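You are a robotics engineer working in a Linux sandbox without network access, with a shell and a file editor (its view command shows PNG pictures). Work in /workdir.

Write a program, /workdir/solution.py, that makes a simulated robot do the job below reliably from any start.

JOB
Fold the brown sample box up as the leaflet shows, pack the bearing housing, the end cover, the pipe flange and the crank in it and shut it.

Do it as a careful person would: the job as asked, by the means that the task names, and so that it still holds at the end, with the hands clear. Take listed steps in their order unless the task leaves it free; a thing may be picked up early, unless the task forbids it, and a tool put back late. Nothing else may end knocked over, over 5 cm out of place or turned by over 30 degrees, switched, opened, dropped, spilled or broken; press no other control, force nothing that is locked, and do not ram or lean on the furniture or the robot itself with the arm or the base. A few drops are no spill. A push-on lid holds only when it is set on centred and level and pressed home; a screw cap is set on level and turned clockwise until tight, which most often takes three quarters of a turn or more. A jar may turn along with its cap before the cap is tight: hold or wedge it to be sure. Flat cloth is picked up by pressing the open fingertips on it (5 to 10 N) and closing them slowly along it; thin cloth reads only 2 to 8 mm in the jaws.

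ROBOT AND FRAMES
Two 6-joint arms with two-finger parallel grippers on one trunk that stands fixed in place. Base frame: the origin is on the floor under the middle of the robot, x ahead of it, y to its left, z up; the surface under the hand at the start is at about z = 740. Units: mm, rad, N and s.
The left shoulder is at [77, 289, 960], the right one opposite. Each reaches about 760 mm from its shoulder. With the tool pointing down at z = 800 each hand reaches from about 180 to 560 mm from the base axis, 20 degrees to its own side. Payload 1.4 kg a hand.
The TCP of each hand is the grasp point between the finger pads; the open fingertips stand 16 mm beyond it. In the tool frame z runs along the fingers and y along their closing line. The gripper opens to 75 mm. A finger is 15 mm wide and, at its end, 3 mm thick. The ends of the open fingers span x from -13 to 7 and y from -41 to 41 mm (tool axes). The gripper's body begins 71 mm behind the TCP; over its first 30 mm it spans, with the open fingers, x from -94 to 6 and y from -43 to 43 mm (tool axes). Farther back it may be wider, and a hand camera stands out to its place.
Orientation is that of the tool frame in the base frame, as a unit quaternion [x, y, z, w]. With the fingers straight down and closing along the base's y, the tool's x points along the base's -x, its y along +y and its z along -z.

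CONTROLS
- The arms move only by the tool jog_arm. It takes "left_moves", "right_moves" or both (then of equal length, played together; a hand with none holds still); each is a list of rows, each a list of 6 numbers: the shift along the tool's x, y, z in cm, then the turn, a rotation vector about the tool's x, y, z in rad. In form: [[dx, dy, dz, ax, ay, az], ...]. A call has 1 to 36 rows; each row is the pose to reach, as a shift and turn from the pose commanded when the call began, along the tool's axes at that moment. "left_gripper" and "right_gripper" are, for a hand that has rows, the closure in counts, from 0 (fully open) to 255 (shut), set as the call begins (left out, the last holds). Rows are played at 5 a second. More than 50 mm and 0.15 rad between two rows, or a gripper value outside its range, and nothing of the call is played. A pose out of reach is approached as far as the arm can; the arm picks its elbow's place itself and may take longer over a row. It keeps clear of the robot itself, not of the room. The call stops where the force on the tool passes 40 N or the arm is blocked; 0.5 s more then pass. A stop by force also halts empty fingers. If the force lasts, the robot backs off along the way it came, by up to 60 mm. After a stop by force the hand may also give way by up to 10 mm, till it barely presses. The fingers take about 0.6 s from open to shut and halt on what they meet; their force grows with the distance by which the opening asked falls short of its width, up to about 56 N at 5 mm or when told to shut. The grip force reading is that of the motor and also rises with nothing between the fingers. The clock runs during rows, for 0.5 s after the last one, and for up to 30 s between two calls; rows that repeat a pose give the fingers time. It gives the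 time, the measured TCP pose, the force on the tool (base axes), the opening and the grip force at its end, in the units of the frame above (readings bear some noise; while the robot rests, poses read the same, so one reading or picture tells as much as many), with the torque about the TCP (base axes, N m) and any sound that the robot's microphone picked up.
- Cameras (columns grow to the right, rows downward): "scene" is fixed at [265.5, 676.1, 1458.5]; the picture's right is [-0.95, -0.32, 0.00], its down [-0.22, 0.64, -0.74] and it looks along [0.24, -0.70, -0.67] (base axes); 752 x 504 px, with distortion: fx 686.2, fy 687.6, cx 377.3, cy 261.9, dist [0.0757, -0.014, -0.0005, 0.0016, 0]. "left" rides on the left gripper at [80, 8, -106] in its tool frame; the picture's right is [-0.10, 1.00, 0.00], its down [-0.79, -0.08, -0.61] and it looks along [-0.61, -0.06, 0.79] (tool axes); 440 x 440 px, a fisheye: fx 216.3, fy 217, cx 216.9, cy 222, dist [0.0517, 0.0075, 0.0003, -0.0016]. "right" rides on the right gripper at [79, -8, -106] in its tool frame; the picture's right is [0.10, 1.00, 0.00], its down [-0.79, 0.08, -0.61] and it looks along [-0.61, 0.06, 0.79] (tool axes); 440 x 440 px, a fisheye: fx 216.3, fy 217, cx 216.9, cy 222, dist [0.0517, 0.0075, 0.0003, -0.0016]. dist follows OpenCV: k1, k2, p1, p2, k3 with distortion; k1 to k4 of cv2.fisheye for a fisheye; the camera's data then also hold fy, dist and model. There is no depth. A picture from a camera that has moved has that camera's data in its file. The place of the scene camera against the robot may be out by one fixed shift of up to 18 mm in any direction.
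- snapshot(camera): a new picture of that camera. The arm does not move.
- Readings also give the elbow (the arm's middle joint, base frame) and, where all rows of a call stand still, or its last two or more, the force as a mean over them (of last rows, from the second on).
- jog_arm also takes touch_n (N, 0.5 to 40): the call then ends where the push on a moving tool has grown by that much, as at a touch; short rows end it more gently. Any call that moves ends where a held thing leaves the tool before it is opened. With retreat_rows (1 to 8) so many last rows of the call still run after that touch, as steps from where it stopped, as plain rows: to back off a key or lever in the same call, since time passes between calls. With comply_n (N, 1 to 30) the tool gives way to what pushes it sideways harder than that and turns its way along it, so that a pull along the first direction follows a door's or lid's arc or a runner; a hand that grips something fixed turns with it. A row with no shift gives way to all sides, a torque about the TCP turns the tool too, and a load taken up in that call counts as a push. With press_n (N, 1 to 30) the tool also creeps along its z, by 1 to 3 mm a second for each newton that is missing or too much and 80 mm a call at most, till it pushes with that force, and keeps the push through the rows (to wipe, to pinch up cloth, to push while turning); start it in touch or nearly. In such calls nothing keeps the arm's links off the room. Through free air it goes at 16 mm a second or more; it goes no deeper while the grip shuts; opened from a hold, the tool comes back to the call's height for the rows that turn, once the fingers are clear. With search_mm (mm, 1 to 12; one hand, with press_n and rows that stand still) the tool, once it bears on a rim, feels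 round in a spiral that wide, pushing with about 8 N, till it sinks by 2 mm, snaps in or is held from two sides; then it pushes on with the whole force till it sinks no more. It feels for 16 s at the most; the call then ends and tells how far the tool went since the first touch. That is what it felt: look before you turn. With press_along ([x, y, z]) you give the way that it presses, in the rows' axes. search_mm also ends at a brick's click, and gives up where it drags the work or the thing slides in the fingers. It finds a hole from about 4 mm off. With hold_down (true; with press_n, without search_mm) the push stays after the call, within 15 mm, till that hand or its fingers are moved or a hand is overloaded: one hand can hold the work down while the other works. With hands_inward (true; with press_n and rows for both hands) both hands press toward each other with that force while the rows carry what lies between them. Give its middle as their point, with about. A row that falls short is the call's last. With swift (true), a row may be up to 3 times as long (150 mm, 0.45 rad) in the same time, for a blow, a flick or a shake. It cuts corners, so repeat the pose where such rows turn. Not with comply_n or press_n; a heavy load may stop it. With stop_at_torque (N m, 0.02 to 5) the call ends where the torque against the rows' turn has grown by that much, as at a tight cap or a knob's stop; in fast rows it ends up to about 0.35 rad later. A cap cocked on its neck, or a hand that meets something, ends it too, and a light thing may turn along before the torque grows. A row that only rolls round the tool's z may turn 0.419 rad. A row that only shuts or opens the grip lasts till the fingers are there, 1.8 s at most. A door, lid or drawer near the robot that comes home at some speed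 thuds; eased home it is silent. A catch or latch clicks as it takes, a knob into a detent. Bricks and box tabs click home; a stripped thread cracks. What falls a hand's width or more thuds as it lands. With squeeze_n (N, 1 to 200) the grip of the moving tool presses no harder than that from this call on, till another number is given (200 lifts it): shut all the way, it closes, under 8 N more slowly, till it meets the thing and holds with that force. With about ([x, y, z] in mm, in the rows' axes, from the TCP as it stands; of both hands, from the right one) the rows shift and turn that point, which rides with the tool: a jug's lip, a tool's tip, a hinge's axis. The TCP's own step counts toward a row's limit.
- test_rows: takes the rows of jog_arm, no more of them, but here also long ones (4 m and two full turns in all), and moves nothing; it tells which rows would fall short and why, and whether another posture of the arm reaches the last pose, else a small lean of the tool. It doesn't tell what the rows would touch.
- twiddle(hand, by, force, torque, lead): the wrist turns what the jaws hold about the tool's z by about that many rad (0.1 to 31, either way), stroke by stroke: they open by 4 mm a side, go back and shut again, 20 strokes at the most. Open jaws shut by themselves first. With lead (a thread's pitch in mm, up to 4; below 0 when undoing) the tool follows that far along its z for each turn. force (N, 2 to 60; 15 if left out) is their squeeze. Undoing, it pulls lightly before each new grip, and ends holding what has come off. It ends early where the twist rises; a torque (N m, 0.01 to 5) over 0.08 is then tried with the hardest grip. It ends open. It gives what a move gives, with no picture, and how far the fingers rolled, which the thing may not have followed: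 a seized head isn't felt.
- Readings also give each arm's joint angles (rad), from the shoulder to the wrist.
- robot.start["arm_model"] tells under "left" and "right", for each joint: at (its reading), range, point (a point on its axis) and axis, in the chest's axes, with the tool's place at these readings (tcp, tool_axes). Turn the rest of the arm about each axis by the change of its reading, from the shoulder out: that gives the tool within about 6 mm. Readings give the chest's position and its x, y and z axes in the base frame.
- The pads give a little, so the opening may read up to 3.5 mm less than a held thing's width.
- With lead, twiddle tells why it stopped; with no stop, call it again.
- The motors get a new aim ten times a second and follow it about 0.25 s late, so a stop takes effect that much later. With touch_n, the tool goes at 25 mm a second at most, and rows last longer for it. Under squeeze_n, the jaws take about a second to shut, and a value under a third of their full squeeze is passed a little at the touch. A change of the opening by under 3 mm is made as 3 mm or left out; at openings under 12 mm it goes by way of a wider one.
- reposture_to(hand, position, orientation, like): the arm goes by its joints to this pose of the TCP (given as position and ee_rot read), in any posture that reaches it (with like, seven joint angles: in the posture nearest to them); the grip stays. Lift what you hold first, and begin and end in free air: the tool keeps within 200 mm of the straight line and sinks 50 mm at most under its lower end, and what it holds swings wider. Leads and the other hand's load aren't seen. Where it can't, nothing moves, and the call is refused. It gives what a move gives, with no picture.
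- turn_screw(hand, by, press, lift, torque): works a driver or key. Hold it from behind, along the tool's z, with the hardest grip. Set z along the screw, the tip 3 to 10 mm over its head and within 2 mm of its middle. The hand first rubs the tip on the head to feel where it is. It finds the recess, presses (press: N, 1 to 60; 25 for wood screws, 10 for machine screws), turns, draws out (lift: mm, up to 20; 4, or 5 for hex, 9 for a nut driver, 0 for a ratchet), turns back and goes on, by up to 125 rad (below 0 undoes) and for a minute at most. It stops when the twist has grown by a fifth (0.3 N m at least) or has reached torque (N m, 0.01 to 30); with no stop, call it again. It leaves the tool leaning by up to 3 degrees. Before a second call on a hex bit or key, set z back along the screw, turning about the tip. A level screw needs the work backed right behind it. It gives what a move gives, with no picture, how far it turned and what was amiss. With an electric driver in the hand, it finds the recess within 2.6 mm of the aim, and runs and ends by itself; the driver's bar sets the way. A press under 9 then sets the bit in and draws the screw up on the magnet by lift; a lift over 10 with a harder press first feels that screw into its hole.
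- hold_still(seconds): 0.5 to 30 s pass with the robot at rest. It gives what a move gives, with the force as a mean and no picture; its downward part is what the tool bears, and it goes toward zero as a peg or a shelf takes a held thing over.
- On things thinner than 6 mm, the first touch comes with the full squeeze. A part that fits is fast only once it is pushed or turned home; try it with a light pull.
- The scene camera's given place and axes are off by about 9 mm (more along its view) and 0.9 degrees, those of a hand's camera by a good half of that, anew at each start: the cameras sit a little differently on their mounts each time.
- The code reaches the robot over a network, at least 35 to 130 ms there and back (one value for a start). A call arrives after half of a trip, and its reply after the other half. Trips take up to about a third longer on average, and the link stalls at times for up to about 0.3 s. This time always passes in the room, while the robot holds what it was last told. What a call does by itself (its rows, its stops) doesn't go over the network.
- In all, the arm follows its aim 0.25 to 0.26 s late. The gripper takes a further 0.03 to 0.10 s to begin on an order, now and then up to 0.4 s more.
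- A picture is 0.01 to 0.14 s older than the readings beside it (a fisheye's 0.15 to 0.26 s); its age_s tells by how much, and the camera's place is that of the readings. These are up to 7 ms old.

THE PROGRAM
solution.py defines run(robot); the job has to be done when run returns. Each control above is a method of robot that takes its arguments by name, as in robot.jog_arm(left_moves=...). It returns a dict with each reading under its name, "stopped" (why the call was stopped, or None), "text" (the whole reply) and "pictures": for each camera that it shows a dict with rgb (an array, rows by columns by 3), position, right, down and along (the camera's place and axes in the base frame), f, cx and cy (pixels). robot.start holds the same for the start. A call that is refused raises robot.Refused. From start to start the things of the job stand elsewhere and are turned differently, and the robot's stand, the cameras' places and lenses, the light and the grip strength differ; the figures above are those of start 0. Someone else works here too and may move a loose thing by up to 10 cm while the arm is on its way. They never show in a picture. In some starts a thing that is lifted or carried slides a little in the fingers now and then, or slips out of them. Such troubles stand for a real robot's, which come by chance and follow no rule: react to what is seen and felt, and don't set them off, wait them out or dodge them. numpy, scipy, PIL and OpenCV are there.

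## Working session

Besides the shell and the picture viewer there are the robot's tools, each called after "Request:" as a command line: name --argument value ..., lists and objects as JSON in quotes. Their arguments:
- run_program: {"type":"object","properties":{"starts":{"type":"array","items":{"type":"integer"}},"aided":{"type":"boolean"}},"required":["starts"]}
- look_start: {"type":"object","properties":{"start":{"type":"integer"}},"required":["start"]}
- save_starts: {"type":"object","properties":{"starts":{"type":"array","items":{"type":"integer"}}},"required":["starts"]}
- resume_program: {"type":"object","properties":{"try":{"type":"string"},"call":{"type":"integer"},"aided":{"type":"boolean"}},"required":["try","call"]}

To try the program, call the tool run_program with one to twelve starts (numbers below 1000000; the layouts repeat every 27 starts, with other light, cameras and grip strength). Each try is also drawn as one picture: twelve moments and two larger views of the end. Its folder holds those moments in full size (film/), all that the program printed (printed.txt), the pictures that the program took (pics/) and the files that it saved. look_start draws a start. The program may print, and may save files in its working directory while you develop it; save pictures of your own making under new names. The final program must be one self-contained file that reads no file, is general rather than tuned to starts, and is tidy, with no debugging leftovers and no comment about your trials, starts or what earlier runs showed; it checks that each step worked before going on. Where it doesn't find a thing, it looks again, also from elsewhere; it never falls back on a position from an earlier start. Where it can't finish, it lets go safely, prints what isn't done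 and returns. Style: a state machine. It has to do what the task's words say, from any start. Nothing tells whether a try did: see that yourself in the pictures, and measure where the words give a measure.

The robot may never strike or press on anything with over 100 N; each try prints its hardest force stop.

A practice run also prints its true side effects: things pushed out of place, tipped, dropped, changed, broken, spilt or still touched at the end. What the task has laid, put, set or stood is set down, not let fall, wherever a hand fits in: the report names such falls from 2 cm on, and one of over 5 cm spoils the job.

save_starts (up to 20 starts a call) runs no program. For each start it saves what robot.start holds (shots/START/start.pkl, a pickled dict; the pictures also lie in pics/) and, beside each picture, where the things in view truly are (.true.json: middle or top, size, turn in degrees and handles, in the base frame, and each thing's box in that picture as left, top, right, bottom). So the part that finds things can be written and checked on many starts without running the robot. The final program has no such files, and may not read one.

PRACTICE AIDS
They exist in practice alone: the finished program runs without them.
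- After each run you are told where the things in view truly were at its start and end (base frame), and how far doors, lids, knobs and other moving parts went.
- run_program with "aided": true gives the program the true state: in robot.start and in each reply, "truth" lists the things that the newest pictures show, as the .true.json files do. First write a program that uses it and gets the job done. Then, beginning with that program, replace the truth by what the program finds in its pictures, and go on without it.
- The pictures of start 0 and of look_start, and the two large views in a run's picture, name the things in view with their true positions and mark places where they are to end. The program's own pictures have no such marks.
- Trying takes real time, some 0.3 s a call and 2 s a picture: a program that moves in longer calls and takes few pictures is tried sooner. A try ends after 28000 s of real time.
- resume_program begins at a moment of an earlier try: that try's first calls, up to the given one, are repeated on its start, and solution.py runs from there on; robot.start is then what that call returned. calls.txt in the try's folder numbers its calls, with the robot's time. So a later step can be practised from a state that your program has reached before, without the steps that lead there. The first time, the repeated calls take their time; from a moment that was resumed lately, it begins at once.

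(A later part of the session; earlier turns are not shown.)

```bash
cd /workdir; cat src/a_core.py src/b_box.py
```

```text
"""Folds the brown sample box as its leaflet shows, packs four parts in it and shuts it.

Lengths are in mm; angles are in degrees unless they belong to a joint. Poses are 4x4 matrices.
"""
import itertools
import re
from collections import Counter

import cv2
import numpy as np
from scipy import ndimage, optimize
from scipy.spatial.transform import Rotation

SIDES = ("left", "right")
STIFFNESS = np.array([80.0, 80, 80, 10, 10, 10])    # N m/rad, from the shoulder to the wrist
FRICTION = np.array([0.5, 0.8, 0.8, 0.1, 0.1, 0.1])  # N m
ELBOW = 2                                           # near straight, its friction reads as a large force
TIP = np.array([0.0, 0, 16])                        # the end of the shut fingers, in the tool's frame
WRIST = np.array([-44.0, 0, -167])                  # where the last two joints' axes meet
BODY = np.array([(x, y, -86.0) for x in (-94, 6) for y in (-43, 43)])    # the corners of the gripper's body
CAMERA = np.array([80.0, 0, -106])
TRUNK_X, TRUNK_Z = 184.0, 915.0                     # the hands keep beyond or above the beam that the arms stand on
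SPAN = 75.0                                         # the widest opening
TABLE = 740.0


class Trouble(Exception):
    """A step did not work out."""


class Stopped(Trouble):
    """The robot ended a move by itself."""


# ---------------------------------------------------------------- geometry

def vec(*values):
    return np.array(values, float)


def unit(v):
    v = np.asarray(v, float)
    return v / np.linalg.norm(v, axis=-1, keepdims=True)


def sind(a):
    return np.sin(np.radians(a))


def cosd(a):
    return np.cos(np.radians(a))


def wrap(a, period=360.0):
    return (a + period / 2) % period - period / 2


def exp_rot(v):
    return cv2.Rodrigues(np.asarray(v, float))[0]


def log_rot(r):
    w = vec(r[2, 1] - r[1, 2], r[0, 2] - r[2, 0], r[1, 0] - r[0, 1]) / 2
    s, c = np.linalg.norm(w), (np.trace(r) - 1) / 2
    if c < -0.99:
        return Rotation.from_matrix(r).as_rotvec()
    return w * (np.arctan2(s, c) / s if s > 1e-9 else 1.0)


def turn(axis, degrees):
    return exp_rot(unit(axis) * np.radians(degrees))


def rot_x(a):
    return turn((1, 0, 0), a)


def rot_y(a):
    return turn((0, 1, 0), a)


def rot_z(a):
    return turn((0, 0, 1), a)


def pose(position=(0, 0, 0), rotation=None):
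    t = np.eye(4)
    t[:3, 3] = position
    if rotation is not None:
        t[:3, :3] = rotation
    return t


def nudge(x):
    """The pose of a shift (mm) and a rotation vector (degrees)."""
    return pose(x[:3], exp_rot(np.radians(x[3:6])))


def inverse(t):
    return pose(-t[:3, :3].T @ t[:3, 3], t[:3, :3].T)


def apply(t, points):
    return np.asarray(points, float) @ t[:3, :3].T + t[:3, 3]


def shifted(t, shift):
    return pose(t[:3, 3] + shift, t[:3, :3])


def orthonormal(r):
    u, _, v = np.linalg.svd(r)
    return u @ v


def blend(a, b, s):
    r = a[:3, :3] @ exp_rot(s * log_rot(a[:3, :3].T @ b[:3, :3]))
    return pose(a[:3, 3] + s * (b[:3, 3] - a[:3, 3]), r)


def gap(a, b):
    """Distance (mm) and angle (degrees) between two poses."""
    return (np.linalg.norm(a[:3, 3] - b[:3, 3]),
            np.degrees(np.linalg.norm(log_rot(a[:3, :3].T @ b[:3, :3]))))


def heading(v):
    return np.degrees(np.arctan2(v[1], v[0]))


def pointing_down(facing):
    """Tool axes with the fingers down and the camera's side toward the given heading."""
    return rot_z(facing) @ np.diag([1.0, -1.0, -1.0])


def clearance(a, b):
    """The room between the bodies of two grippers, seen from above."""
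    first, second = apply(a, BODY)[:, :2], apply(b, BODY)[:, :2]
    axes = unit([t[:2, i] * sign for t in (a, b) for i in (0, 1) for sign in (1, -1)]).T
    return ((first @ axes).min(axis=0) - (second @ axes).max(axis=0)).max()


# ---------------------------------------------------------------- arms

class Chain:
    """The nominal kinematics of one arm."""

    def __init__(self, model, chest):
        used = [i for i, axis in enumerate(model["axis"]) if np.any(axis)]
        self.used = used
        self.at = np.array(model["at"])[used]
        self.low, self.high = np.array(model["range"])[used].T
        self.axes = unit(np.array(model["axis"])[used])
        self.points = np.array(model["point"])[used] + chest
        self.tool = pose(np.add(model["tcp"], chest), orthonormal(np.transpose(model["tool_axes"])))
        self.shoulder = self.points[0]

    def frames(self, q):
        """The tool's pose with each joint's axis and a point on it."""
        r, t = np.eye(3), np.zeros(3)
        axes, points = np.empty((6, 3)), np.empty((6, 3))
        for i in range(6):
            axes[i], points[i] = r @ self.axes[i], r @ self.points[i] + t
            r = r @ exp_rot(self.axes[i] * (q[i] - self.at[i]))
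            t = points[i] - r @ self.points[i]
        return pose(t, r) @ self.tool, axes, points

    def forward(self, q):
        return self.frames(q)[0]

    def jacobian(self, q):
        tool, axes, points = self.frames(q)
        return tool, np.vstack([np.cross(axes, tool[:3, 3] - points).T, axes.T])

    def guess(self, target):
        """Rough joint angles for a pose with the fingers more or less down."""
        def bearings(tool):
            wrist = apply(tool, WRIST) - self.shoulder
            return heading(wrist), wrap(heading(tool[:3, 0]) - heading(-wrist))
        q = self.at.copy()
        q[1:5] = 0.7, 1.4, 1.0, np.pi / 2
        swing, roll = np.radians(np.subtract(bearings(target), bearings(self.tool)))
        q[0] += swing * np.sign(self.axes[0, 2])
        q[5] += roll * np.sign(self.axes[5, 2])
        return q

    def solve(self, target, seed):
        """Joint angles for a pose, near the seed and regardless of limits; None if too far."""
        q = np.array(seed, float)
        for _ in range(40):
            tool, jac = self.jacobian(q)
            error = np.r_[target[:3, 3] - tool[:3, 3], 200 * log_rot(target[:3, :3] @ tool[:3, :3].T)]
            if np.abs(error).max() < 0.02:
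                return q
            jac[3:] *= 200
            step = np.linalg.solve(jac.T @ jac + 4 * np.eye(6), jac.T @ error)
            q += step * min(1.0, 0.5 / np.abs(step).max())
        return None

    def margin(self, q):
        return -1.0 if q is None else float(np.minimum(q - self.low, self.high - q).min())


class Hand:
    """One arm: its readings, what it was last told, and how far its readings are off."""

    def __init__(self, name, start):
        self.name = name
        self.sign = 1 if name == "left" else -1
        self.chain = Chain(start["arm_model"][name], np.array(start["chest position"]))
        self.offsets = np.zeros(6)
        self.shift = np.zeros(3)
        self.mount = np.eye(4)
        self.backlash = np.zeros(6)
        self.closure = 0
        self.load = None
        self.q = None
        self.travel = np.zeros(6)
        self.read(start)
        self.sent, self.sent_q = self.reading.copy(), self.q.copy()

    def read(self, reply):
        name = self.name
        self.reading = pose(reply[name + "_position"], Rotation.from_quat(reply[name + "_ee_rot"]).as_matrix())
        q = np.array(reply[name + "_joint angles"])[self.chain.used]
        if self.q is not None:
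            self.travel = np.clip(self.travel + (q - self.q) / 0.004, -1, 1)
        self.q = q
        self.width = reply[name + "_gripper_width"]
        self.force = np.array(reply.get(name + "_mean force", reply[name + "_contact_force"]))

    def true_pose(self, q):
        return shifted(self.chain.forward(q + self.offsets), self.shift)

    @property
    def pose(self):
        """Where the tool is."""
        return self.true_pose(self.q)

    @property
    def aim(self):
        """Where the tool would be if nothing held it back."""
        return self.true_pose(self.sent_q)

    def joints_for(self, target, seed=None):
        seed = self.chain.guess(target) if seed is None else seed + self.offsets
        q = self.chain.solve(shifted(target, -self.shift), seed)
        return None if q is None else q - self.offsets

    def ease(self, targets):
        """How far (rad) the joints stay from their limits at all of these poses; less if the trunk is close."""
        least = np.inf
        for target in targets:
            q = self.joints_for(target)
            if q is None:
                return -1.0
            x, _, z = apply(self.chain.forward(q), [*BODY, CAMERA]).T
            room = np.maximum(x - TRUNK_X + (0, 0, 0, 0, 15), z - TRUNK_Z - (15, 15, 15, 15, 0)).min()
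            least = min(least, self.chain.margin(q), room / 50)
        return least

    def above(self, target, height):
        """Joint angles for the fingertips over a pose, as near to a height above the table as the arm gets."""
        for rise in [*np.arange(TABLE + height - apply(target, TIP)[2], 0, -10), 0]:
            q = self.joints_for(shifted(target, (0, 0, rise)))
            if self.chain.margin(q) > 0.02:
                return q
        return None

    def stance(self, x, y, height, facing=180.0, about_x=0.0, about_y=0.0):
        """A pose by its fingertips' place and its camera's heading; the right hand mirrors the left."""
        r = rot_x(self.sign * about_x) @ rot_y(about_y) @ pointing_down(self.sign * facing)
        return pose(vec(x, self.sign * y, TABLE + height) - r @ TIP, r)

    def lever(self, q, point):
        """Joint torques (N m) for each newton that a point of the tool exerts."""
        tool, axes, points = self.chain.frames(q + self.offsets)
        return np.cross(axes, apply(tool, point) - points) / 1000

    def pressing(self, target, force, point=TIP):
        """The aim that makes the soft joints exert a force while the tool is at the target."""
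        q = self.joints_for(target)
        if q is None:
            raise Trouble(f"the {self.name} hand can't reach {target[:3, 3].round()}")
        return self.true_pose(q + self.lever(q, point) @ force / STIFFNESS)

    def push(self, point=TIP):
        """The force that a point of the tool exerts, told by how far the joints give."""
        torque = STIFFNESS * (self.sent_q - self.q)
        return np.linalg.lstsq(self.lever(self.q, point) / FRICTION[:, None], torque / FRICTION, rcond=None)[0]


class Rig:
    """Moves the hands through true poses."""

    def __init__(self, robot):
        self.robot = robot
        self.hands = {name: Hand(name, robot.start) for name in SIDES}
        self.left, self.right = self.hands["left"], self.hands["right"]
        self.headroom = 100.0
        self.adrift = False
        self.clicks = 0

    def call(self, control, **arguments):
        """Uses a control and takes its readings. A stop makes the robot drop both hands' aims."""
        reply = getattr(self.robot, control)(**arguments)
        for hand in self.hands.values() if "clock" in reply else ():
            hand.read(reply)
        self.clicks += str(reply.get("heard")).count("click")
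        if reply.get("stopped"):
            self.drop_aims(self.hands.values())
            raise Stopped(reply["stopped"])
        return reply

    def drop_aims(self, hands):
        for hand in hands:
            hand.sent, hand.sent_q = hand.reading.copy(), hand.q.copy()
        self.adrift = True

    def other(self, hand):
        return self.right if hand is self.left else self.left

    def anchor(self):
        """Gives each hand an absolute aim in free air, from which the relative moves can be reckoned again."""
        for hand in self.hands.values():
            target = hand.chain.forward(hand.sent_q)
            self.call("reposture_to", hand=hand.name, position=target[:3, 3].tolist(),
                      orientation=Rotation.from_matrix(target[:3, :3]).as_quat().tolist())
            hand.sent = target
        self.adrift = False

    def approach(self, hand, target, clear_of=None, **options):
        """Takes a hand to its work while the other one makes room for it, or for a later pose of it."""
        other, targets = self.other(hand), {hand: target}
        room = float(np.clip(other.sign * (target if clear_of is None else clear_of)[1, 3] + 340, 200, 450))
        if other.sign * other.aim[1, 3] < room - 10:
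            targets[other] = other.stance(310, room, 160)
        self.travel(targets, **options)

    def travel(self, targets, height=None, **options):
        """Takes hands to their targets by way of a height above the table, swinging the joints."""
        paths, height = {}, height or self.headroom
        for hand, target in targets.items():
            first, last = hand.above(hand.aim, height), hand.above(target, height)
            if last is None:
                raise Trouble(f"the {hand.name} hand can't get to {target[:3, 3].round()}")
            paths[hand] = hand.sent_q if first is None else first, last
        count = max(int(np.abs(last - first).max() / 0.13) + 2 for first, last in paths.values())
        for hand, (first, last) in paths.items():
            raised = (hand.above(hand.true_pose(q), height) for q in np.linspace(first, last, count))
            paths[hand] = [hand.true_pose(q) for q in raised if q is not None] + [targets[hand]]
        self.move(paths, step=45, turn_step=8.3, **options)

    def move(self, paths, step=30.0, turn_step=7.0, rest=0, grip=None, **options):
        """Plays the hands' lists of poses together; step is the longest way of one row."""
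        paths = {h: [h.aim] + ([p] if isinstance(p, np.ndarray) else list(p)) for h, p in paths.items()}
        count = max(map(len, paths.values()))
        paths = {h: p + p[-1:] * (count - len(p)) for h, p in paths.items()}
        rows = {h: [h.sent_q] for h in paths}
        for i in range(1, count):
            spans = np.array([gap(p[i - 1], p[i]) for p in paths.values()]) / (step, turn_step)
            parts = int(np.ceil(spans.max() - 1e-2))
            for hand, path in paths.items():
                for k in range(1, parts + 1):
                    target = blend(path[i - 1], path[i], k / parts)
                    q = hand.joints_for(target, rows[hand][-1])
                    if hand.chain.margin(q) < 0.005:
                        raise Trouble(f"the {hand.name} hand can't reach {target[:3, 3].round()}")
                    rows[hand].append(q)
        rows = {h: (r[1:] or r) + r[-1:] * rest for h, r in rows.items()}
        for hand, opening in (grip or {}).items():
            hand.closure = int(np.clip(round(255 * (1 - opening / SPAN)), 0, 255))
        for first in range(0, max(map(len, rows.values())), 36):
            self.play({h: r[first:first + 36] for h, r in rows.items()}, options)

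    def play(self, rows, options):
        """One call's worth of rows. Where card merely leaves the fingers, the hands take up their ways again."""
        arguments = dict(options)
        for hand, joints in rows.items():
            steps = [inverse(hand.sent) @ hand.chain.forward(q) for q in joints]
            arguments[hand.name + "_moves"] = [np.r_[s[:3, 3] / 10, log_rot(s[:3, :3])].tolist() for s in steps]
            arguments[hand.name + "_gripper"] = hand.closure
        ways = {hand: [hand.sent_q] for hand in self.hands.values()} | rows
        try:
            reply = self.call("jog_arm", **arguments)
        except Stopped as stop:
            if "left the tool" not in str(stop) or any(hand.load for hand in rows):
                raise
            row = int(re.search(r"row (\d+)|$", str(stop))[1] or 1)
            return self.move({h: [h.true_pose(q) for q in way[row - 1:] or way] for h, way in ways.items()}, 20, **options)
        short = next((reply[key] for key in reply if "out of reach" in key), None)
        if short:
            self.drop_aims(rows)
            raise Trouble(short)
        for hand, joints in rows.items():
            hand.sent, hand.sent_q = hand.chain.forward(joints[-1]), joints[-1]


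# ---------------------------------------------------------------- the box

CARD = 2.8


class Panel:
    """A piece of the flat blank (x to the box's right, y toward its lid) and the crease it turns about."""

    def __init__(self, parent, outline, crease=(0, 0), inward=0, width=0.0, length=0.0):
        self.parent, self.width, self.length = parent, width, length
        self.outline = np.array(outline, float)
        self.hinge = pose((*crease, CARD / 2), rot_z(inward))

    def mirrored(self):
        return Panel(self.parent.replace("left", "right"), self.outline[::-1] * (-1, 1),
                     self.hinge[:2, 3] * (-1, 1), 180 - heading(self.hinge[:, 0]), self.width, self.length)


def symmetric(half):
    return half + [(-x, y) for x, y in half[::-1]]


PANELS = {
    "base": Panel(None, symmetric([(96.5, -76.5), (96.5, 76.5)])),
    "left side": Panel("base", [(-96.5, -73), (-96.5, 73), (-135.3, 73), (-135.3, -73)], (-96.5, 0), 0, 38.8, 146),
    "left front ear": Panel("left side", [(-100, -73.1), (-133.7, -73.1), (-133.7, -104), (-124, -123.4),
                                          (-100, -123.4)], (-117, -73.1), 90, 50.3, 34),
    "left back ear": Panel("left side", [(-100, 73.1), (-100, 120.3), (-124, 120.3), (-133.6, 100),
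                                         (-133.6, 73.1)], (-117, 73.1), -90, 47.2, 34),
    "front wall": Panel("base", symmetric([(97.7, -115.6), (97.7, -76.5)]), (0, -76.5), 90, 39.1, 195),
    "wall top": Panel("front wall", symmetric([(93.5, -122.5), (93.5, -115.6)]), (0, -115.6), 90, 6.9, 187),
    "inner wall": Panel("wall top", symmetric([(36, -159.2), (36, -162.2), (70.5, -162.2), (70.5, -159.2),
                                               (90.7, -159.2), (90.7, -122.5)]), (0, -122.5), 90, 36.7, 181),
    "back wall": Panel("base", symmetric([(97, 76.5), (97, 115.6)]), (0, 76.5), -90, 39.1, 194),
    "lid": Panel("back wall", symmetric([(92.5, 115.6), (92.5, 258.8)]), (0, 115.6), -90, 143.2, 185),
    "left wing": Panel("lid", [(-92.1, 121.5), (-92.1, 252.5), (-123.3, 240.5), (-123.3, 157), (-115, 141),
                               (-107, 130), (-100, 124)], (-92.1, 197), 0, 31.2, 131),
    "flap": Panel("lid", symmetric([(87, 258.8), (76, 291.7)]), (0, 258.8), -90, 32.9, 174),
}
PANELS.update({name.replace("left", "right"): panel.mirrored() for name, panel in PANELS.items() if "left" in name})


def lineage(name):
    """A panel and those that it hangs on."""
    return [name] + lineage(PANELS[name].parent) if name else []


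def crease_moment(angle):
    """What a new crease resists with when it is bent that far, in N mm for each mm of its length."""
    return np.interp(angle, (0, 21, 90, 180), (0, 0.55, 1.0, 1.25))


def springback(peak):
    """Where a crease comes to rest after it was bent that far."""
    return np.interp(peak, (21, 88, 180), (0, 50, 107))


class Box:
    """Where the box lies and how far its creases are folded."""

    def __init__(self, place, angles=None):
        self.place = place
        self.angles = dict.fromkeys(PANELS, 0.0) | (angles or {})

    def bent(self, angles):
        return Box(self.place, self.angles | angles)

    def hinge(self, name):
        """The frame of a crease: x toward the parent panel, y along the crease, z off the inner face."""
        return self.frame(PANELS[name].parent) @ PANELS[name].hinge

    def leaf(self, name):
        """The crease's frame as it turns with its panel, which lies along -x."""
        return self.hinge(name) @ pose(rotation=rot_y(self.angles[name]))

    def frame(self, name):
        """Carries points of the flat blank to where this panel has them now."""
        return self.place if name == "base" else self.leaf(name) @ inverse(PANELS[name].hinge)

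    def point(self, x, y, z=0.0):
        return apply(self.place, (x, y, z))

    def corners(self, name):
        return apply(self.frame(name), np.insert(PANELS[name].outline, 2, CARD, axis=1))

    def extent(self):
        """The greatest x, y and z of any of its corners."""
        return np.vstack([self.corners(name) for name in PANELS]).max(axis=0)

    def edge_height(self, name):
        """How far a panel's free edge has risen."""
        return apply(self.leaf(name), (-PANELS[name].width, 0, 0))[2] - TABLE - CARD / 2

    def glide(self, target, pivot, limit):
        """Places along a slide to the target that turns about a pivot and keeps the box short of x = limit."""
        middle = pose((*pivot, 0))
        places = [blend(self.place @ middle, target @ middle, s) @ inverse(middle) for s in np.linspace(0, 1, 13)]
        excess = [max(Box(place, self.angles).extent()[0] - limit, 0) for place in places]
        return [self.place] + [shifted(place, (-e, 0, 0)) for place, e in zip(places[1:], excess[1:])]
```

```bash
cd /workdir; cat src/c_ops.py
```

```text
# ---------------------------------------------------------------- folding

FRONT = ("front wall", "wall top", "inner wall")
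LOCKED = dict(zip(FRONT + ("left front ear", "right front ear"), (89, 80, 99, 90, 90)))


def across(frame, point, lean, way, offset=TIP):
    """The tool closing across a crease, with its offset at a point of the crease's frame.

    A positive lean turns it the way the panel folds. With way 1 the tool's y points to the parent panel."""
    r = rot_y(lean) @ pointing_down(90 * way)
    return frame @ pose(np.asarray(point, float) - r @ offset, r)


def fingertip(way, opening, back=0.0):
    """The inner edge of a finger's end (way 1: the finger on the tool's +y), or of its pad further back."""
    return vec(0, way * opening / 2, TIP[2] - back)


def best_way(hand, frame, points):
    """Which way round the hand gets more easily to these (point, lean) pairs."""
    return max((1, -1), key=lambda way: hand.ease([across(frame, p, lean, way) for p, lean in points]))


def touching(point, r):
    """The tool with these axes and the end of its shut fingers at a point."""
    return pose(point - r @ TIP, r)


def pinning(hand, point, toward, lean=-8.0):
    """The shut fingers on a point, their flat side toward the other hand's work and leaning away from it."""
    frame = pose(point, rot_z(heading(toward)))
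    return across(frame, (0, 0, 0), lean, best_way(hand, frame, [((0, 0, 0), lean)]))


class Folder:
    """What the hands do to the box. Each move notes what it should have changed, for the next look."""

    def __init__(self, rig):
        self.rig = rig
        self.box = None
        self.hoped = {}

    def hold(self, hand, target, force=22.0):
        """Pins the card to the table with the shut fingers."""
        self.rig.approach(hand, shifted(target, (0, 0, 20)), grip={hand: 0})
        self.rig.move({hand: [target, hand.pressing(target, vec(0, 0, -force))]}, step=14)

    def let_go(self, hand):
        """Takes the weight off pressing fingers, then lifts them."""
        self.rig.move({hand: [hand.pose, shifted(hand.pose, (0, 0, 50))]}, step=20)

    def lift(self, hand, name, roll=34.0):
        """Pinches a flat panel between its edge and its crease and tips it up."""
        rig, frame = self.rig, self.box.hinge(name)
        width = PANELS[name].width * cosd(self.box.angles[name])

        def ease(along, way):
            return hand.ease([across(frame, (4, along, 0), lean, way, fingertip(way, width)) for lean in (0, roll)])

        spots = (0, -25, 25, -50, 50) if "side" in name else (0,)
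        along, way = max(itertools.product(spots, (1, -1)), key=lambda choice: min(ease(*choice), 0.2))
        heel, level, wide = vec(4, along, CARD / 2), -4.0, width + 11

        def at(lean, opening, force, rise=0.0):
            finger = fingertip(way, opening)
            return hand.pressing(across(frame, heel + (0, 0, rise), lean, way, finger), vec(0, 0, -force), finger)

        self.hoped = {name: self.box.angles[name] / 2 + 14}
        rig.approach(hand, at(level, wide, 0, 25), grip={hand: wide}, squeeze_n=200)
        for tries_left in (2, 1, 0):
            rig.move({hand: [at(level, wide, 0, 4), at(level, wide, 2), at(level, wide, 14)]}, step=10)
            rig.move({hand: at(level, wide - 8, 14)}, grip={hand: 10}, rest=2, squeeze_n=8)
            excess = hand.width - width
            REP(hand, 'touched')
            if -2.5 < excess < 3 or not tries_left:
                break
            rig.move({hand: [at(level, wide, 2), at(level, wide, 0, 6)]}, step=12, grip={hand: wide}, squeeze_n=200)
            heel[0] -= np.clip(excess, -5, 5) if hand.width > 20 else 4
        heel[0], _, height = apply(inverse(frame) @ hand.pose, fingertip(way, hand.width))
        if height < -9:
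            raise Trouble(f"there is no table under the {name}")
        rig.move({hand: at(level, hand.width, 30)}, step=12)
        rig.move({hand: hand.aim}, squeeze_n=24, rest=1)
        pinched = hand.width
        REP(hand, 'pinched')
        rig.move({hand: [at(18, pinched, 30), at(24, pinched, 24), at(roll, pinched, 20)]}, step=45, turn_step=4.5)
        rig.call("hold_still", seconds=3)
        REP(hand, 'rolled')
        rig.move({hand: at(roll - 4, pinched, 5)}, step=20, grip={hand: pinched + 4}, squeeze_n=200)
        rig.move({hand: [at(roll - 10, wide, 3), at(roll / 2, wide, 0, 8), at(0, wide, 0, 40)]}, grip={hand: wide})

    def follow(self, hand, stations, point, stride=8, most=5.0):
        """Leads a point of the tool through (pose, force) stations, pushing harder where it lags.

        Returns the index of the station that it got to."""
        track = np.array([apply(target, point) for target, _ in stations])
        forward = unit(np.gradient(track, axis=0))
        last = len(stations) - 1
        done, extra, tries = 0, 0.0, 0
        for _ in range(2 * last // stride + 3):
            goal = min(done + stride, last)
            path = []
            for i in np.linspace(done, goal, 4)[1:].round().astype(int):
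                friction = np.clip(3 * forward[i], -1, 1) * (0.6, 0.6, 1.5)
                path.append(hand.pressing(stations[i][0], stations[i][1] + friction + extra * forward[i], point))
            self.rig.move({hand: path}, step=12)
            done = int(np.argmin(np.linalg.norm(track - apply(hand.pose, point), axis=1)))
            lag = (track[goal] - apply(hand.pose, point)) @ forward[goal]
            extra = float(np.clip(extra + 0.2 * lag, -2, most))
            tries += goal == last
            if done >= last - 1 or tries == 4:
                break
        REP(hand, f'follow {done}/{last} extra {extra:.1f}', point)
        return done

    def sweep(self, hand, name, stages, lean=(-30.0, -30.0), crush=False, ease_out=False):
        """Gets a finger behind a panel that stands off the table and pushes it through these stages.

        To crush is to press the panel right over afterwards, so that it stays upright when let go."""
        rig, box = self.rig, self.box
        chain, opening = list(stages[-1]), 24.0
        frame = box.hinge(chain[0])
        local, axes = inverse(frame), frame[:3, :3]
        width = PANELS[name].width
        begin = np.array([box.angles[k] for k in chain])
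        keys = np.array([begin] + [v for v in ([s[k] for k in chain] for s in stages) if sum(v) > begin.sum()])
        slopes = keys.sum(1)
        edge = apply(local @ box.leaf(name), (-width, 0, -CARD / 2))
        depth = float(np.clip((edge[2] + CARD / 2 - 0.5) / cosd(lean[0]), 2, 9))
        last = apply(local @ box.bent(stages[-1]).leaf(name), (-width, 0, 0))
        way = best_way(hand, frame, [(edge, lean[0]), (last, lean[1])])
        finger = fingertip(-way, opening)

        def contact(angles):
            """The tool's pose and the force that it takes."""
            bent, slope = box.bent(dict(zip(chain, angles))), sum(angles)
            tilt = np.interp(slope, (100, max(slopes[-1], 101)), lean)
            on_edge = slope < 90 + tilt
            point = apply(local @ bent.leaf(name), (-width + (0 if on_edge else depth), 0, -CARD / 2))
            arms = np.array([point - (local @ bent.hinge(k))[:3, 3] for k in chain])
            moments = [crease_moment(a) * PANELS[k].length for k, a in zip(chain, angles)]
            push = np.linalg.lstsq(np.c_[arms[:, 2], -arms[:, 0]], moments, rcond=0.1)[0]
            force = vec(push[0], 0, push[1]) + np.interp(slope, (25, 60), (4, 0)) * vec(cosd(slope), 0, -sind(slope))
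            return across(frame, point, tilt, way, fingertip(-way, opening, depth * on_edge)), axes @ force

        self.hoped = dict(zip(chain, springback(vec(165) if crush else keys[-1])))
        states = [[np.interp(s, slopes, k) for k in keys.T] for s in np.arange(slopes[0], slopes[-1] + 1.5, 3)]
        stations = [contact(angles) for angles in states]
        first = stations[0][0]
        outside = shifted(first, -10 * axes[:, 0])
        rig.travel({hand: shifted(outside, (0, 0, 25))}, grip={hand: opening})
        rig.move({hand: [hand.pressing(outside, vec(0, 0, -1.5), finger),
                         hand.pressing(first, axes @ vec(4 * (slopes[0] < 45), 0, -0.5), finger)]}, step=10)
        peak = np.array(states[self.follow(hand, stations, finger)])
        if crush:
            peak = vec(157)
            for force in np.arange(17, 33, 3):
                rig.move({hand: hand.pressing(hand.pose, axes @ vec(0.35, 0, -0.94) * force, finger)}, step=6)
                x, _, z = apply(local @ hand.pose, finger)
                if heading((-x, z)) % 360 > peak[0] and force > 22:
                    break
        rig.call("hold_still", seconds=4)
        REP(hand, f'peak {peak}', finger)
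        path = []
        for s in np.linspace(0.2, 1, 5):
            target, force = contact(peak + s * (springback(peak) - 6 - peak))
            path.append(hand.pressing(target, force * (1 - s), finger))
        if ease_out:
            inner = fingertip(way, opening)
            path += [across(frame, (6, 0, 27), -10, way, inner),
                     hand.pressing(across(frame, (-9, 0, 26), -15, way, inner), axes @ vec(-2.2, 0, 0), inner)]
            rig.move({hand: path}, step=12, rest=2)
            path = [across(frame, (5, 0, 28), -10, way, inner)]
            rig.move({hand: path + [shifted(path[-1], (0, 0, 35))]}, step=15)
        else:
            rig.move({hand: path + [shifted(path[-1], axes @ vec(-12, 0, 35))]}, step=15)

    def trim(self, hand, name, angle):
        """Pinches a crushed panel between the pads, which turn it back by the few degrees that its crease keeps."""
        rig, frame = self.rig, self.box.hinge(name)
        point = apply(inverse(frame) @ self.box.bent({name: angle}).leaf(name), (-9, 0, 0))
        target = across(frame, point, angle - 90, best_way(hand, frame, [(point, angle - 90)]))
        self.hoped = {name: angle}
        rig.approach(hand, target @ pose((0, 0, -40)), grip={hand: 24}, squeeze_n=200)
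        rig.move({hand: target}, step=10, rest=1)
        rig.move({hand: target}, grip={hand: 0}, rest=4)
        REP(hand, f'trim {90+np.degrees(np.arcsin(-hand.pose[:3,2]@frame[:3,0])):.1f}')
        rig.move({hand: hand.aim}, grip={hand: 24}, rest=1)
        rig.move({hand: target @ pose((0, 0, -40))}, step=15)

    def ear_paths(self, box, name):
        """Ways for the shut fingers to sweep an ear of a raised side in, each as (pose, force) stations.

        The tips lead, low down, and rise as they go; else they would tip the side in and jam the ear on the card."""
        peak = 138 + 8 * ("back" in name) + 10 * (box.angles[name] > 55)
        angles = np.arange(peak, box.angles[name] - 21, -5)[::-1]
        leaves = [box.bent({name: a}).leaf(name) for a in angles]
        top, side = np.sign(leaves[0][2, 1]), box.hinge(PANELS[name].parent)
        for turned, lean in itertools.product((90, 75, 105, 60, 120, 135), (18, 8)):
            r = turn(side[:3, 1], -lean) @ pointing_down(heading(side[:, 0]) + top * turned)
            stations = []
            for leaf, angle in zip(leaves, angles):
                normal = unit(leaf[:3, 2] * (1, 1, 0))
                seen = r.T @ normal
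                bulk = max(7.5 * seen[0], -15 * seen[0]) + 4 * abs(seen[1])
                point = apply(leaf, (-38, 0, -CARD / 2)) - bulk * normal
                point[2] = TABLE + np.interp(angle, (-30, 90), (11, 24))
                stations.append((touching(point, r), normal * 0.9 * crease_moment(angle - box.angles[name])))
            yield stations

    def plan_ear(self, box, name):
        """The hand that tucks an ear in, its stations and where the other hand holds the box; None if out of reach."""
        options = []
        far = -np.sign(PANELS[name].hinge[0, 3])
        for hand, stations in itertools.product(self.rig.hands.values(), self.ear_paths(box, name)):
            other, path = self.rig.other(hand), [t for t, _ in stations[::-7] + stations[:1]]
            ease = min(hand.ease(path), hand.ease([shifted(t, (0, 0, 35)) for t in path[1:]]) + 0.04)
            for x, y in ((70, 0), (70, 20), (70, -20), (0, 70), (40, 135), (0, 135)) if ease > 0.08 else ():
                point = box.point(far * x, y, CARD)
                pin = pinning(other, point, path[0][:3, 3] - point)
                room = min(min(clearance(pin, t) - 22, hand.sign * (t[1, 3] - point[1]) - 60) for t in path)
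                least = min(ease, other.ease([pin]), other.ease([shifted(pin, (0, 0, 50))]) + 0.04, 0.08 + room / 150)
                options.append((min(least, 0.2) + room / 1e5 - len(options) / 5e3, hand, stations, pin))
        best = max(options, key=lambda option: option[0], default=(0,))
        return best[1:] if best[0] > 0.08 else None

    def tuck_ear(self, name, hand, stations, pin):
        rig, other = self.rig, self.rig.other(hand)
        self.hoped = {name: 87}
        P('      facing', heading((inverse(self.box.place) @ stations[0][0])[:, 0]), heading(stations[0][0][:, 0]), apply(inverse(self.box.place) @ pin, TIP))
        self.hold(other, pin)
        side = PANELS[name].parent
        if self.box.angles[side] > 87:
            frame, r = self.box.hinge(side), stations[0][0][:3, :3]
            along = np.clip(apply(inverse(frame), stations[0][0][:3, 3])[1], -35, 35)
            inside, against = (touching(apply(frame, (x, along, 28)), r) for x in (24, 4))
            rig.travel({hand: inside}, grip={hand: 0}, height=70)
            rig.move({hand: [hand.pressing(against, -1.5 * frame[:3, 0])] * 2 + [inside]}, step=8)
            self.hoped[side] = 84
        rig.travel({hand: shifted(stations[0][0], (0, 0, 35))}, grip={hand: 0}, height=70)
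        rig.move({hand: stations[0][0]}, step=12)
        done = self.follow(hand, stations, TIP, stride=7, most=1.5)
        rig.call("hold_still", seconds=4)
        back = [t for t, _ in stations[max(done - 15, 0):done + 1:3]][::-1]
        rig.move({hand: back + [shifted(back[-1], (0, 0, 35))]}, step=15)
        self.let_go(other)

    def seat_ears(self, hand):
        """Presses the front ears down on the base, so that the wall's top can pass over them."""
        for side in SIDES:
            box = self.box.bent({side + " side": 90, side + " front ear": 86})
            leaf = box.leaf(side + " front ear")
            top = apply(leaf, (-24, 0, 0)) * (1, 1, 0) + (0, 0, TABLE + 37)
            targets = [touching(top, pointing_down(heading(leaf[:, 2]) + a)) for a in (0, 180, 30, -30, 150, -150)]
            target = max(targets, key=lambda t: min(hand.ease([t, shifted(t, (0, 0, 25))]), 0.15))
            self.rig.approach(hand, shifted(target, (0, 0, 20)), grip={hand: 0}, height=75)
            self.rig.move({hand: [target, hand.pressing(target, vec(0, 0, -5))]}, step=8, rest=2)
            REP(hand, 'seated')
            self.rig.move({hand: [target, shifted(target, (0, 0, 25))]}, step=15)

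    def curl(self, hand):
        """Pushes the raised inner wall over from close to its crease; else the crease below it would stay flat."""
        rig, box = self.rig, self.box
        frame = box.hinge("front wall")
        keys = np.array([[box.angles[name] for name in FRONT], (90, 8, 34), (90, 22, 45), (90, 88, 45)])
        slopes = np.maximum.accumulate(keys.sum(1))
        way = best_way(hand, frame, [((-30, 0, 52), -30), ((18, 0, 30), -5)])
        finger = fingertip(-way, 27)
        stations = []
        for slope in np.arange(slopes[0], slopes[-1], 4):
            leaf = box.bent({name: np.interp(slope, slopes, k) for name, k in zip(FRONT, keys.T)}).leaf("inner wall")
            point = apply(inverse(frame) @ leaf, (-12, 0, -CARD / 2))
            force = np.interp(slope, (110, 132, 152), (3, 5.5, 11)) * vec(sind(slope - 24), 0, cosd(slope - 24))
            lean = np.interp(slope, (100, 220), (-30, -5))
            stations.append((across(frame, point, lean, way, finger), frame[:3, :3] @ force))
        self.hoped = dict(zip(FRONT, (52, 50, 25)))
        outside = shifted(stations[0][0], -6 * frame[:3, 0])
        rig.travel({hand: outside @ pose((0, 0, -35))}, grip={hand: 27})
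        rig.move({hand: outside}, step=12)
        self.follow(hand, stations, finger, stride=5, most=4)
        rig.call("hold_still", seconds=4)
        REP(hand, 'curled', finger)
        back = [hand.pressing(target, share * force, finger)
                for (target, force), share in zip(stations[::-5], (0.7, 0.45, 0.25, 0.1))]
        rig.move({hand: back + [shifted(back[-1], frame[:3, :3] @ vec(-20, 0, 45))]}, step=15)

    def roll_in(self, hand):
        """One finger rights the front wall while the other turns the inner wall down; both press its tabs home."""
        rig, box = self.rig, self.box
        frame = box.hinge("front wall")
        axes = frame[:3, :3]
        begin = apply(inverse(frame) @ box.leaf("inner wall"), (-18, 0, 0))[0] - 45
        way = best_way(hand, frame, [((begin, 0, 24), -45), ((0, 0, 5), 0)])
        outer = fingertip(-way, 42)
        stations = [(across(frame, (x, 0, 24), -45, way, outer), axes[:, 0] * np.interp(x, (-45, -22, -7), (0, 3, 6)))
                    for x in np.arange(begin, -6, 2.5)]
        self.hoped = {name: LOCKED[name] for name in FRONT}
        rig.travel({hand: shifted(stations[0][0], (0, 0, 25))}, grip={hand: 42})
        rig.move({hand: stations[0][0]}, step=12)
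        self.follow(hand, stations, outer, most=2)

        def close_in(height, lean, opening, inward, down):
            target = across(frame, (-2, 0, height), lean, way, fingertip(-way, opening))
            rig.move({hand: hand.pressing(target, axes @ vec(inward, 0, -down))}, step=10, grip={hand: opening},
                     squeeze_n=200)
            REP(hand, f'shut {opening}', fingertip(-way, opening))

        for stage in ((25, -32, 38, 5, 3), (24, -17, 34, 3.5, 5), (18, -7, 30, 2, 6), (10, -3, 25, 1, 6)):
            close_in(*stage)
        astride = across(frame, (3.6, 0, 5), 0, way)
        for deepest in (6.5, 3.5):
            for down in (8, 10, 12, 15):
                close_in(4, -3, 25, 0.5, down)
                if apply(hand.pose, TIP)[2] < TABLE + deepest:
                    break
            close_in(5, -3, 25, 0.5, 3)
            rig.move({hand: hand.pressing(astride, axes @ vec(0.5, 0, -1))}, step=8, grip={hand: 0}, rest=3)
            if hand.width < 13:
                break
        for _ in range(3):
            rig.move({hand: hand.pressing(astride, vec(0, 0, -22))}, step=8, squeeze_n=14, rest=2)
            REP(hand, 'pressed')
            rig.move({hand: astride}, step=12)
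            if rig.clicks or hand.width > 13:
                break
            rig.move({hand: [astride, shifted(astride, (0, 0, 7))]}, grip={hand: 14}, squeeze_n=200, rest=1)
            rig.move({hand: hand.aim}, grip={hand: 0}, rest=3)
        rig.move({hand: hand.aim}, grip={hand: 60}, squeeze_n=200, rest=1)
        rig.move({hand: shifted(astride, (0, 0, 60))})

    def press_tabs(self, hand, force):
        """Presses down on the top of the rolled wall."""
        rig, frame = self.rig, self.box.hinge("front wall")
        target = touching(apply(frame, (4, 0, 41)), pointing_down(heading(frame[:, 0]) + 90))
        target = max((target @ pose(rotation=rot_z(a)) for a in (90, -90)), key=lambda t: hand.ease([t]))
        rig.approach(hand, shifted(target, (0, 0, 15)), grip={hand: 0})
        rig.move({hand: [target, hand.pressing(target, vec(0, 0, -force))]}, step=8, rest=3)
        REP(hand, 'tabs')
        self.let_go(hand)

    def drag(self, places):
        """Slides the flat blank under the fingertips through as many of these places as the hands can.

        Two shut hands are the first choice; where only one gets to the blank, it works with spread fingers."""
        rig, box = self.rig, self.box
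        moves = [place @ inverse(box.place) for place in places]
        choices = []
        for along in range(-40, 171, 30):
            middle = box.point(0, along, CARD)
            for slant in (-20, 0, 20):
                choices.append({hand: [touching(apply(m, middle + rot_z(slant) @ vec(0, 85 * hand.sign, 0)),
                                                pointing_down(175 * hand.sign)) for m in moves]
                                for hand in rig.hands.values()})
            for hand in rig.hands.values():
                choices.append({hand: [m @ touching(middle, pointing_down(160 * hand.sign)) for m in moves]})

        def length(paths):
            for i, tips in enumerate(zip(*paths.values())):
                if np.ptp([t[0, 3] for t in tips]) > 70 or any(
                        h.ease([t, shifted(t, (0, 0, 25))]) < 0.06 or t[0, 3] < 260 for h, t in zip(paths, tips)):
                    return i
            return len(places)

        def worth(paths):
            count = length(paths)
            xs = [[t[0, 3] for t in path[:count]] for path in paths.values()]
            if count < 3:
                return -np.inf
            return count + min(np.min(xs) - 345, 0) / 8 - np.ptp(xs, axis=0).mean() / 300 + 10 * len(paths)

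        paths = max(choices, key=worth)
        count = length(paths)
        P('   drag', count, [p[0][:2, 3] for p in paths.values()])
        if count < 3:
            raise Trouble("the hands can't slide the blank from where it lies")
        if len(paths) == 1:
            (hand, tips), = paths.items()
            rig.approach(hand, shifted(tips[0], (0, 0, 20)), clear_of=tips[count - 1], grip={hand: 60})
        else:
            rig.travel({h: shifted(p[0], (0, 0, 20)) for h, p in paths.items()}, grip=dict.fromkeys(paths, 0))
        self.box = Box(places[count - 1], box.angles)
        down, lasts = vec(0, 0, -5), {hand: tips[count - 1] for hand, tips in paths.items()}
        pulls = {h: 2.5 * unit(np.gradient([t[:3, 3] for t in p[:count]], axis=0) + 1e-6) for h, p in paths.items()}
        rig.move({h: [p[0], h.pressing(p[0], down)] + [h.pressing(t, down + pull) for t, pull in zip(p, pulls[h])]
                  for h, p in paths.items()}, step=12)
        for _ in range(2):
            P('      lag', [apply(t, TIP) - apply(h.pose, TIP) for h, t in lasts.items()], [h.push() for h in lasts])
            rig.move({h: shifted(h.aim, (apply(t, TIP) - apply(h.pose, TIP)) * (1, 1, 0)) for h, t in lasts.items()},
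                     step=8)
        P('      lag', [apply(t, TIP) - apply(h.pose, TIP) for h, t in lasts.items()], [h.push() for h in lasts])
        rig.move({h: [h.pose, shifted(h.pose, (0, 0, 30))] for h in lasts}, step=12)

    def carry(self, places):
        """Takes the box by a standing side and slides it through as many of these places as one grasp allows."""
        rig, box = self.rig, self.box
        options, sides = [], [side for side in SIDES if box.angles[side + " side"] > 45]
        for lean, along, hand, side, way in itertools.product((0, -20), (0, -22, 22), rig.hands.values(), sides, (1, -1)):
            wall = box.bent({side + " side": 91} if box.angles[side + " front ear"] > 45 else {}).leaf(side + " side")
            grasp = inverse(box.place) @ across(wall, (-24, along, 0), -90, way)
            grasp = touching(apply(grasp, TIP), grasp[:3, :3] @ rot_y(lean))
            path = list(itertools.takewhile(lambda t: hand.ease([t, t @ pose((0, 0, -35))]) > 0.1,
                                            (p @ grasp for p in places)))
            options.append((len(path), min([0.6] + [hand.joints_for(t)[ELBOW] for t in path]), hand, path))
        hand, path = max(options, key=lambda option: option[:2])[2:]
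        P('   carry', hand.name, len(path))
        if len(path) < 2:
            raise Trouble("no hand can slide the box from where it stands")
        inmost = min(path, key=lambda t: hand.sign * t[1, 3])
        rig.approach(hand, path[0] @ pose((0, 0, -30)), clear_of=inmost, grip={hand: 30}, squeeze_n=200)
        rig.move({hand: path[0]}, step=12)
        rig.move({hand: path[0]}, grip={hand: 0}, squeeze_n=20, rest=3)
        self.box = Box(places[len(path) - 1], box.angles)
        rig.move({hand: path}, step=20)
        rig.move({hand: path[-1]}, grip={hand: 26}, squeeze_n=200)
        rig.move({hand: path[-1] @ pose((0, 0, -30))}, step=15)

    def raise_lid(self, hand, name):
        """Takes the lid by a wing and swings it upright, so that the back wall stays raised."""
        rig, box, other = self.rig, self.box, self.rig.other(hand)
        axes = box.place[:3, :3]
        slopes = np.linspace(box.angles["back wall"], 84, 15)
        path = []
        for slope in slopes:
            lid = np.interp(slope, slopes[[0, -1]], (box.angles["lid"], 12))
            wing = box.bent({"back wall": slope, "lid": lid, name: 68}).frame(name)
            closing = -hand.sign * wing[:3, 2]
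            sideways = unit(np.cross(closing, axes @ rot_x(-slope / 8) @ vec(0, 0, -1)))
            r = np.transpose([sideways, closing, np.cross(sideways, closing)])
            path.append(touching(apply(wing, (108 * hand.sign, 222, CARD / 2)) + r @ vec(3, 0, 5), r))
        leaning = axes @ rot_y(-18 * hand.sign) @ rot_x(-4) @ pointing_down(90 + 90 * hand.sign)
        pin = max((touching(box.point(-45 * hand.sign, y, CARD), leaning) for y in (-20, -10, 0, 10)),
                  key=lambda t: min(other.ease([shifted(t, (0, 0, 50))]), 0.06))
        rig.approach(other, shifted(pin, (0, 0, 50)), grip={other: 0})
        rig.move({other: [pin, other.pressing(pin, vec(0, 0, -22))]}, step=14)
        outward = axes[:, 0] * hand.sign
        self.hoped = {"back wall": 34, "lid": 0}
        rig.travel({hand: shifted(path[0], 3 * outward) @ pose((0, 0, -35))}, grip={hand: 30}, squeeze_n=200)
        rig.move({hand: shifted(path[0], 3 * outward)}, step=12)
        rig.move({hand: path[0]}, grip={hand: 0}, squeeze_n=22, rest=4)
        rig.move({hand: path[0]}, squeeze_n=12, rest=2)
        REP(hand, 'gripped')
        rig.move({hand: path}, step=10)
        rig.call("hold_still", seconds=3)
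        REP(hand, 'pulled')
        down = [t for t, slope in zip(path, slopes) if slope > 32][::-1]
        rig.move({hand: down}, step=20)
        REP(hand, 'lowered')
        free = shifted(down[-1], 8 * outward)
        rig.move({hand: free}, grip={hand: 36}, squeeze_n=200)
        rig.move({hand: shifted(free, 10 * outward + (0, 0, 45))}, step=15)
        self.let_go(other)

    def lower_lid(self):
        """Presses both wings in and leads the lid down between the hands, till the wings are inside."""
        rig, box = self.rig, self.box
        begin = vec(box.angles["back wall"], box.angles["lid"])
        keys = np.array([begin, (max(begin[0] + 1, 90), max(begin[1], 10)), (91, max(begin[1] + 3, 76))])
        slopes = keys.sum(1)
        wings = {rig.left: "right wing", rig.right: "left wing"}

        def contact(hand, slope, fold=None, share=1.0, away=0.0):
            """The edge of the fingers' end lies flat on the wing, so that its heading sets the wing's fold."""
            back, lid = (np.interp(slope, slopes, k) for k in keys.T)
            wanted = np.interp(slope, (112, 127), (78, 91))
            bent = box.bent({"back wall": back, "lid": lid, wings[hand]: fold or wanted})
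            inward = box.place[:3, 0] * -hand.sign
            point = apply(bent.frame(wings[hand]), (hand.sign * 105, 218, 0)) - away * inward
            finger = fingertip(-hand.sign, 6) - (3, 0, 0)
            facing = heading(inward) + hand.sign * (90 - wanted) * sind(slope)
            target = across(pose(point, rot_z(facing)), (0, 0, 0), -20, -hand.sign, finger)
            squeeze = np.interp(slope, (50, 112, 127), (5, 6, 7.5))
            weight = np.interp(slope, (70, 90, 130, 160), (-1, 2, 2, 2))
            return hand.pressing(target, share * (squeeze * inward - vec(0, 0, weight)), finger)

        first, last = slopes[0], slopes[-1]
        self.hoped = {"back wall": 90, "lid": 74, "left wing": 86, "right wing": 86}
        rig.travel({h: shifted(contact(h, first, 45, 0, 17), (0, 0, 30)) for h in wings}, grip=dict.fromkeys(wings, 0))
        rig.move({h: [contact(h, first, 45, 0, 17), contact(h, first, 55, 0.2), contact(h, first)] for h in wings},
                 step=10, rest=2)
        for slopes_now in np.linspace(first, last, 37)[1:].reshape(-1, 3):
            rig.move({h: [contact(h, s) for s in slopes_now] for h in wings}, step=12)
        rig.move({h: [contact(h, last, 90, 0, 6), shifted(contact(h, last, 90, 0, 15), (0, 0, 60))] for h in wings}, step=15)

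    def press_lid(self, hand):
        """Pushes the lid home along its arc with the shut fingers."""
        rig, box = self.rig, self.box
        arc = [apply(box.bent({"lid": angle}).frame("lid"), (45 * hand.sign, 228, 0))
               for angle in np.linspace(min(box.angles["lid"], 80) - 8, 90, 7)]
        paths = ([touching(point, pointing_down(facing * hand.sign) @ rot_y(-lean)) for point in arc]
                 for lean in (0, 15) for facing in (170, 140, 110))
        path = max(paths, key=lambda path: min(hand.ease([shifted(path[0], (0, 0, 15)), path[-1]]), 0.12))
        self.hoped = {"back wall": 90, "lid": 91}
        rig.approach(hand, shifted(path[0], (0, 0, 10)), grip={hand: 0})
        rig.move({hand: [hand.pressing(t, vec(0, 0, -f)) for t, f in zip(path, np.linspace(0, 4, len(path)))]}, step=8)
        rig.move({hand: hand.pressing(path[-1], vec(0, 0, -9))}, step=8)
        rig.call("hold_still", seconds=4)
        REP(hand, 'lid pressed')
        self.let_go(hand)
```

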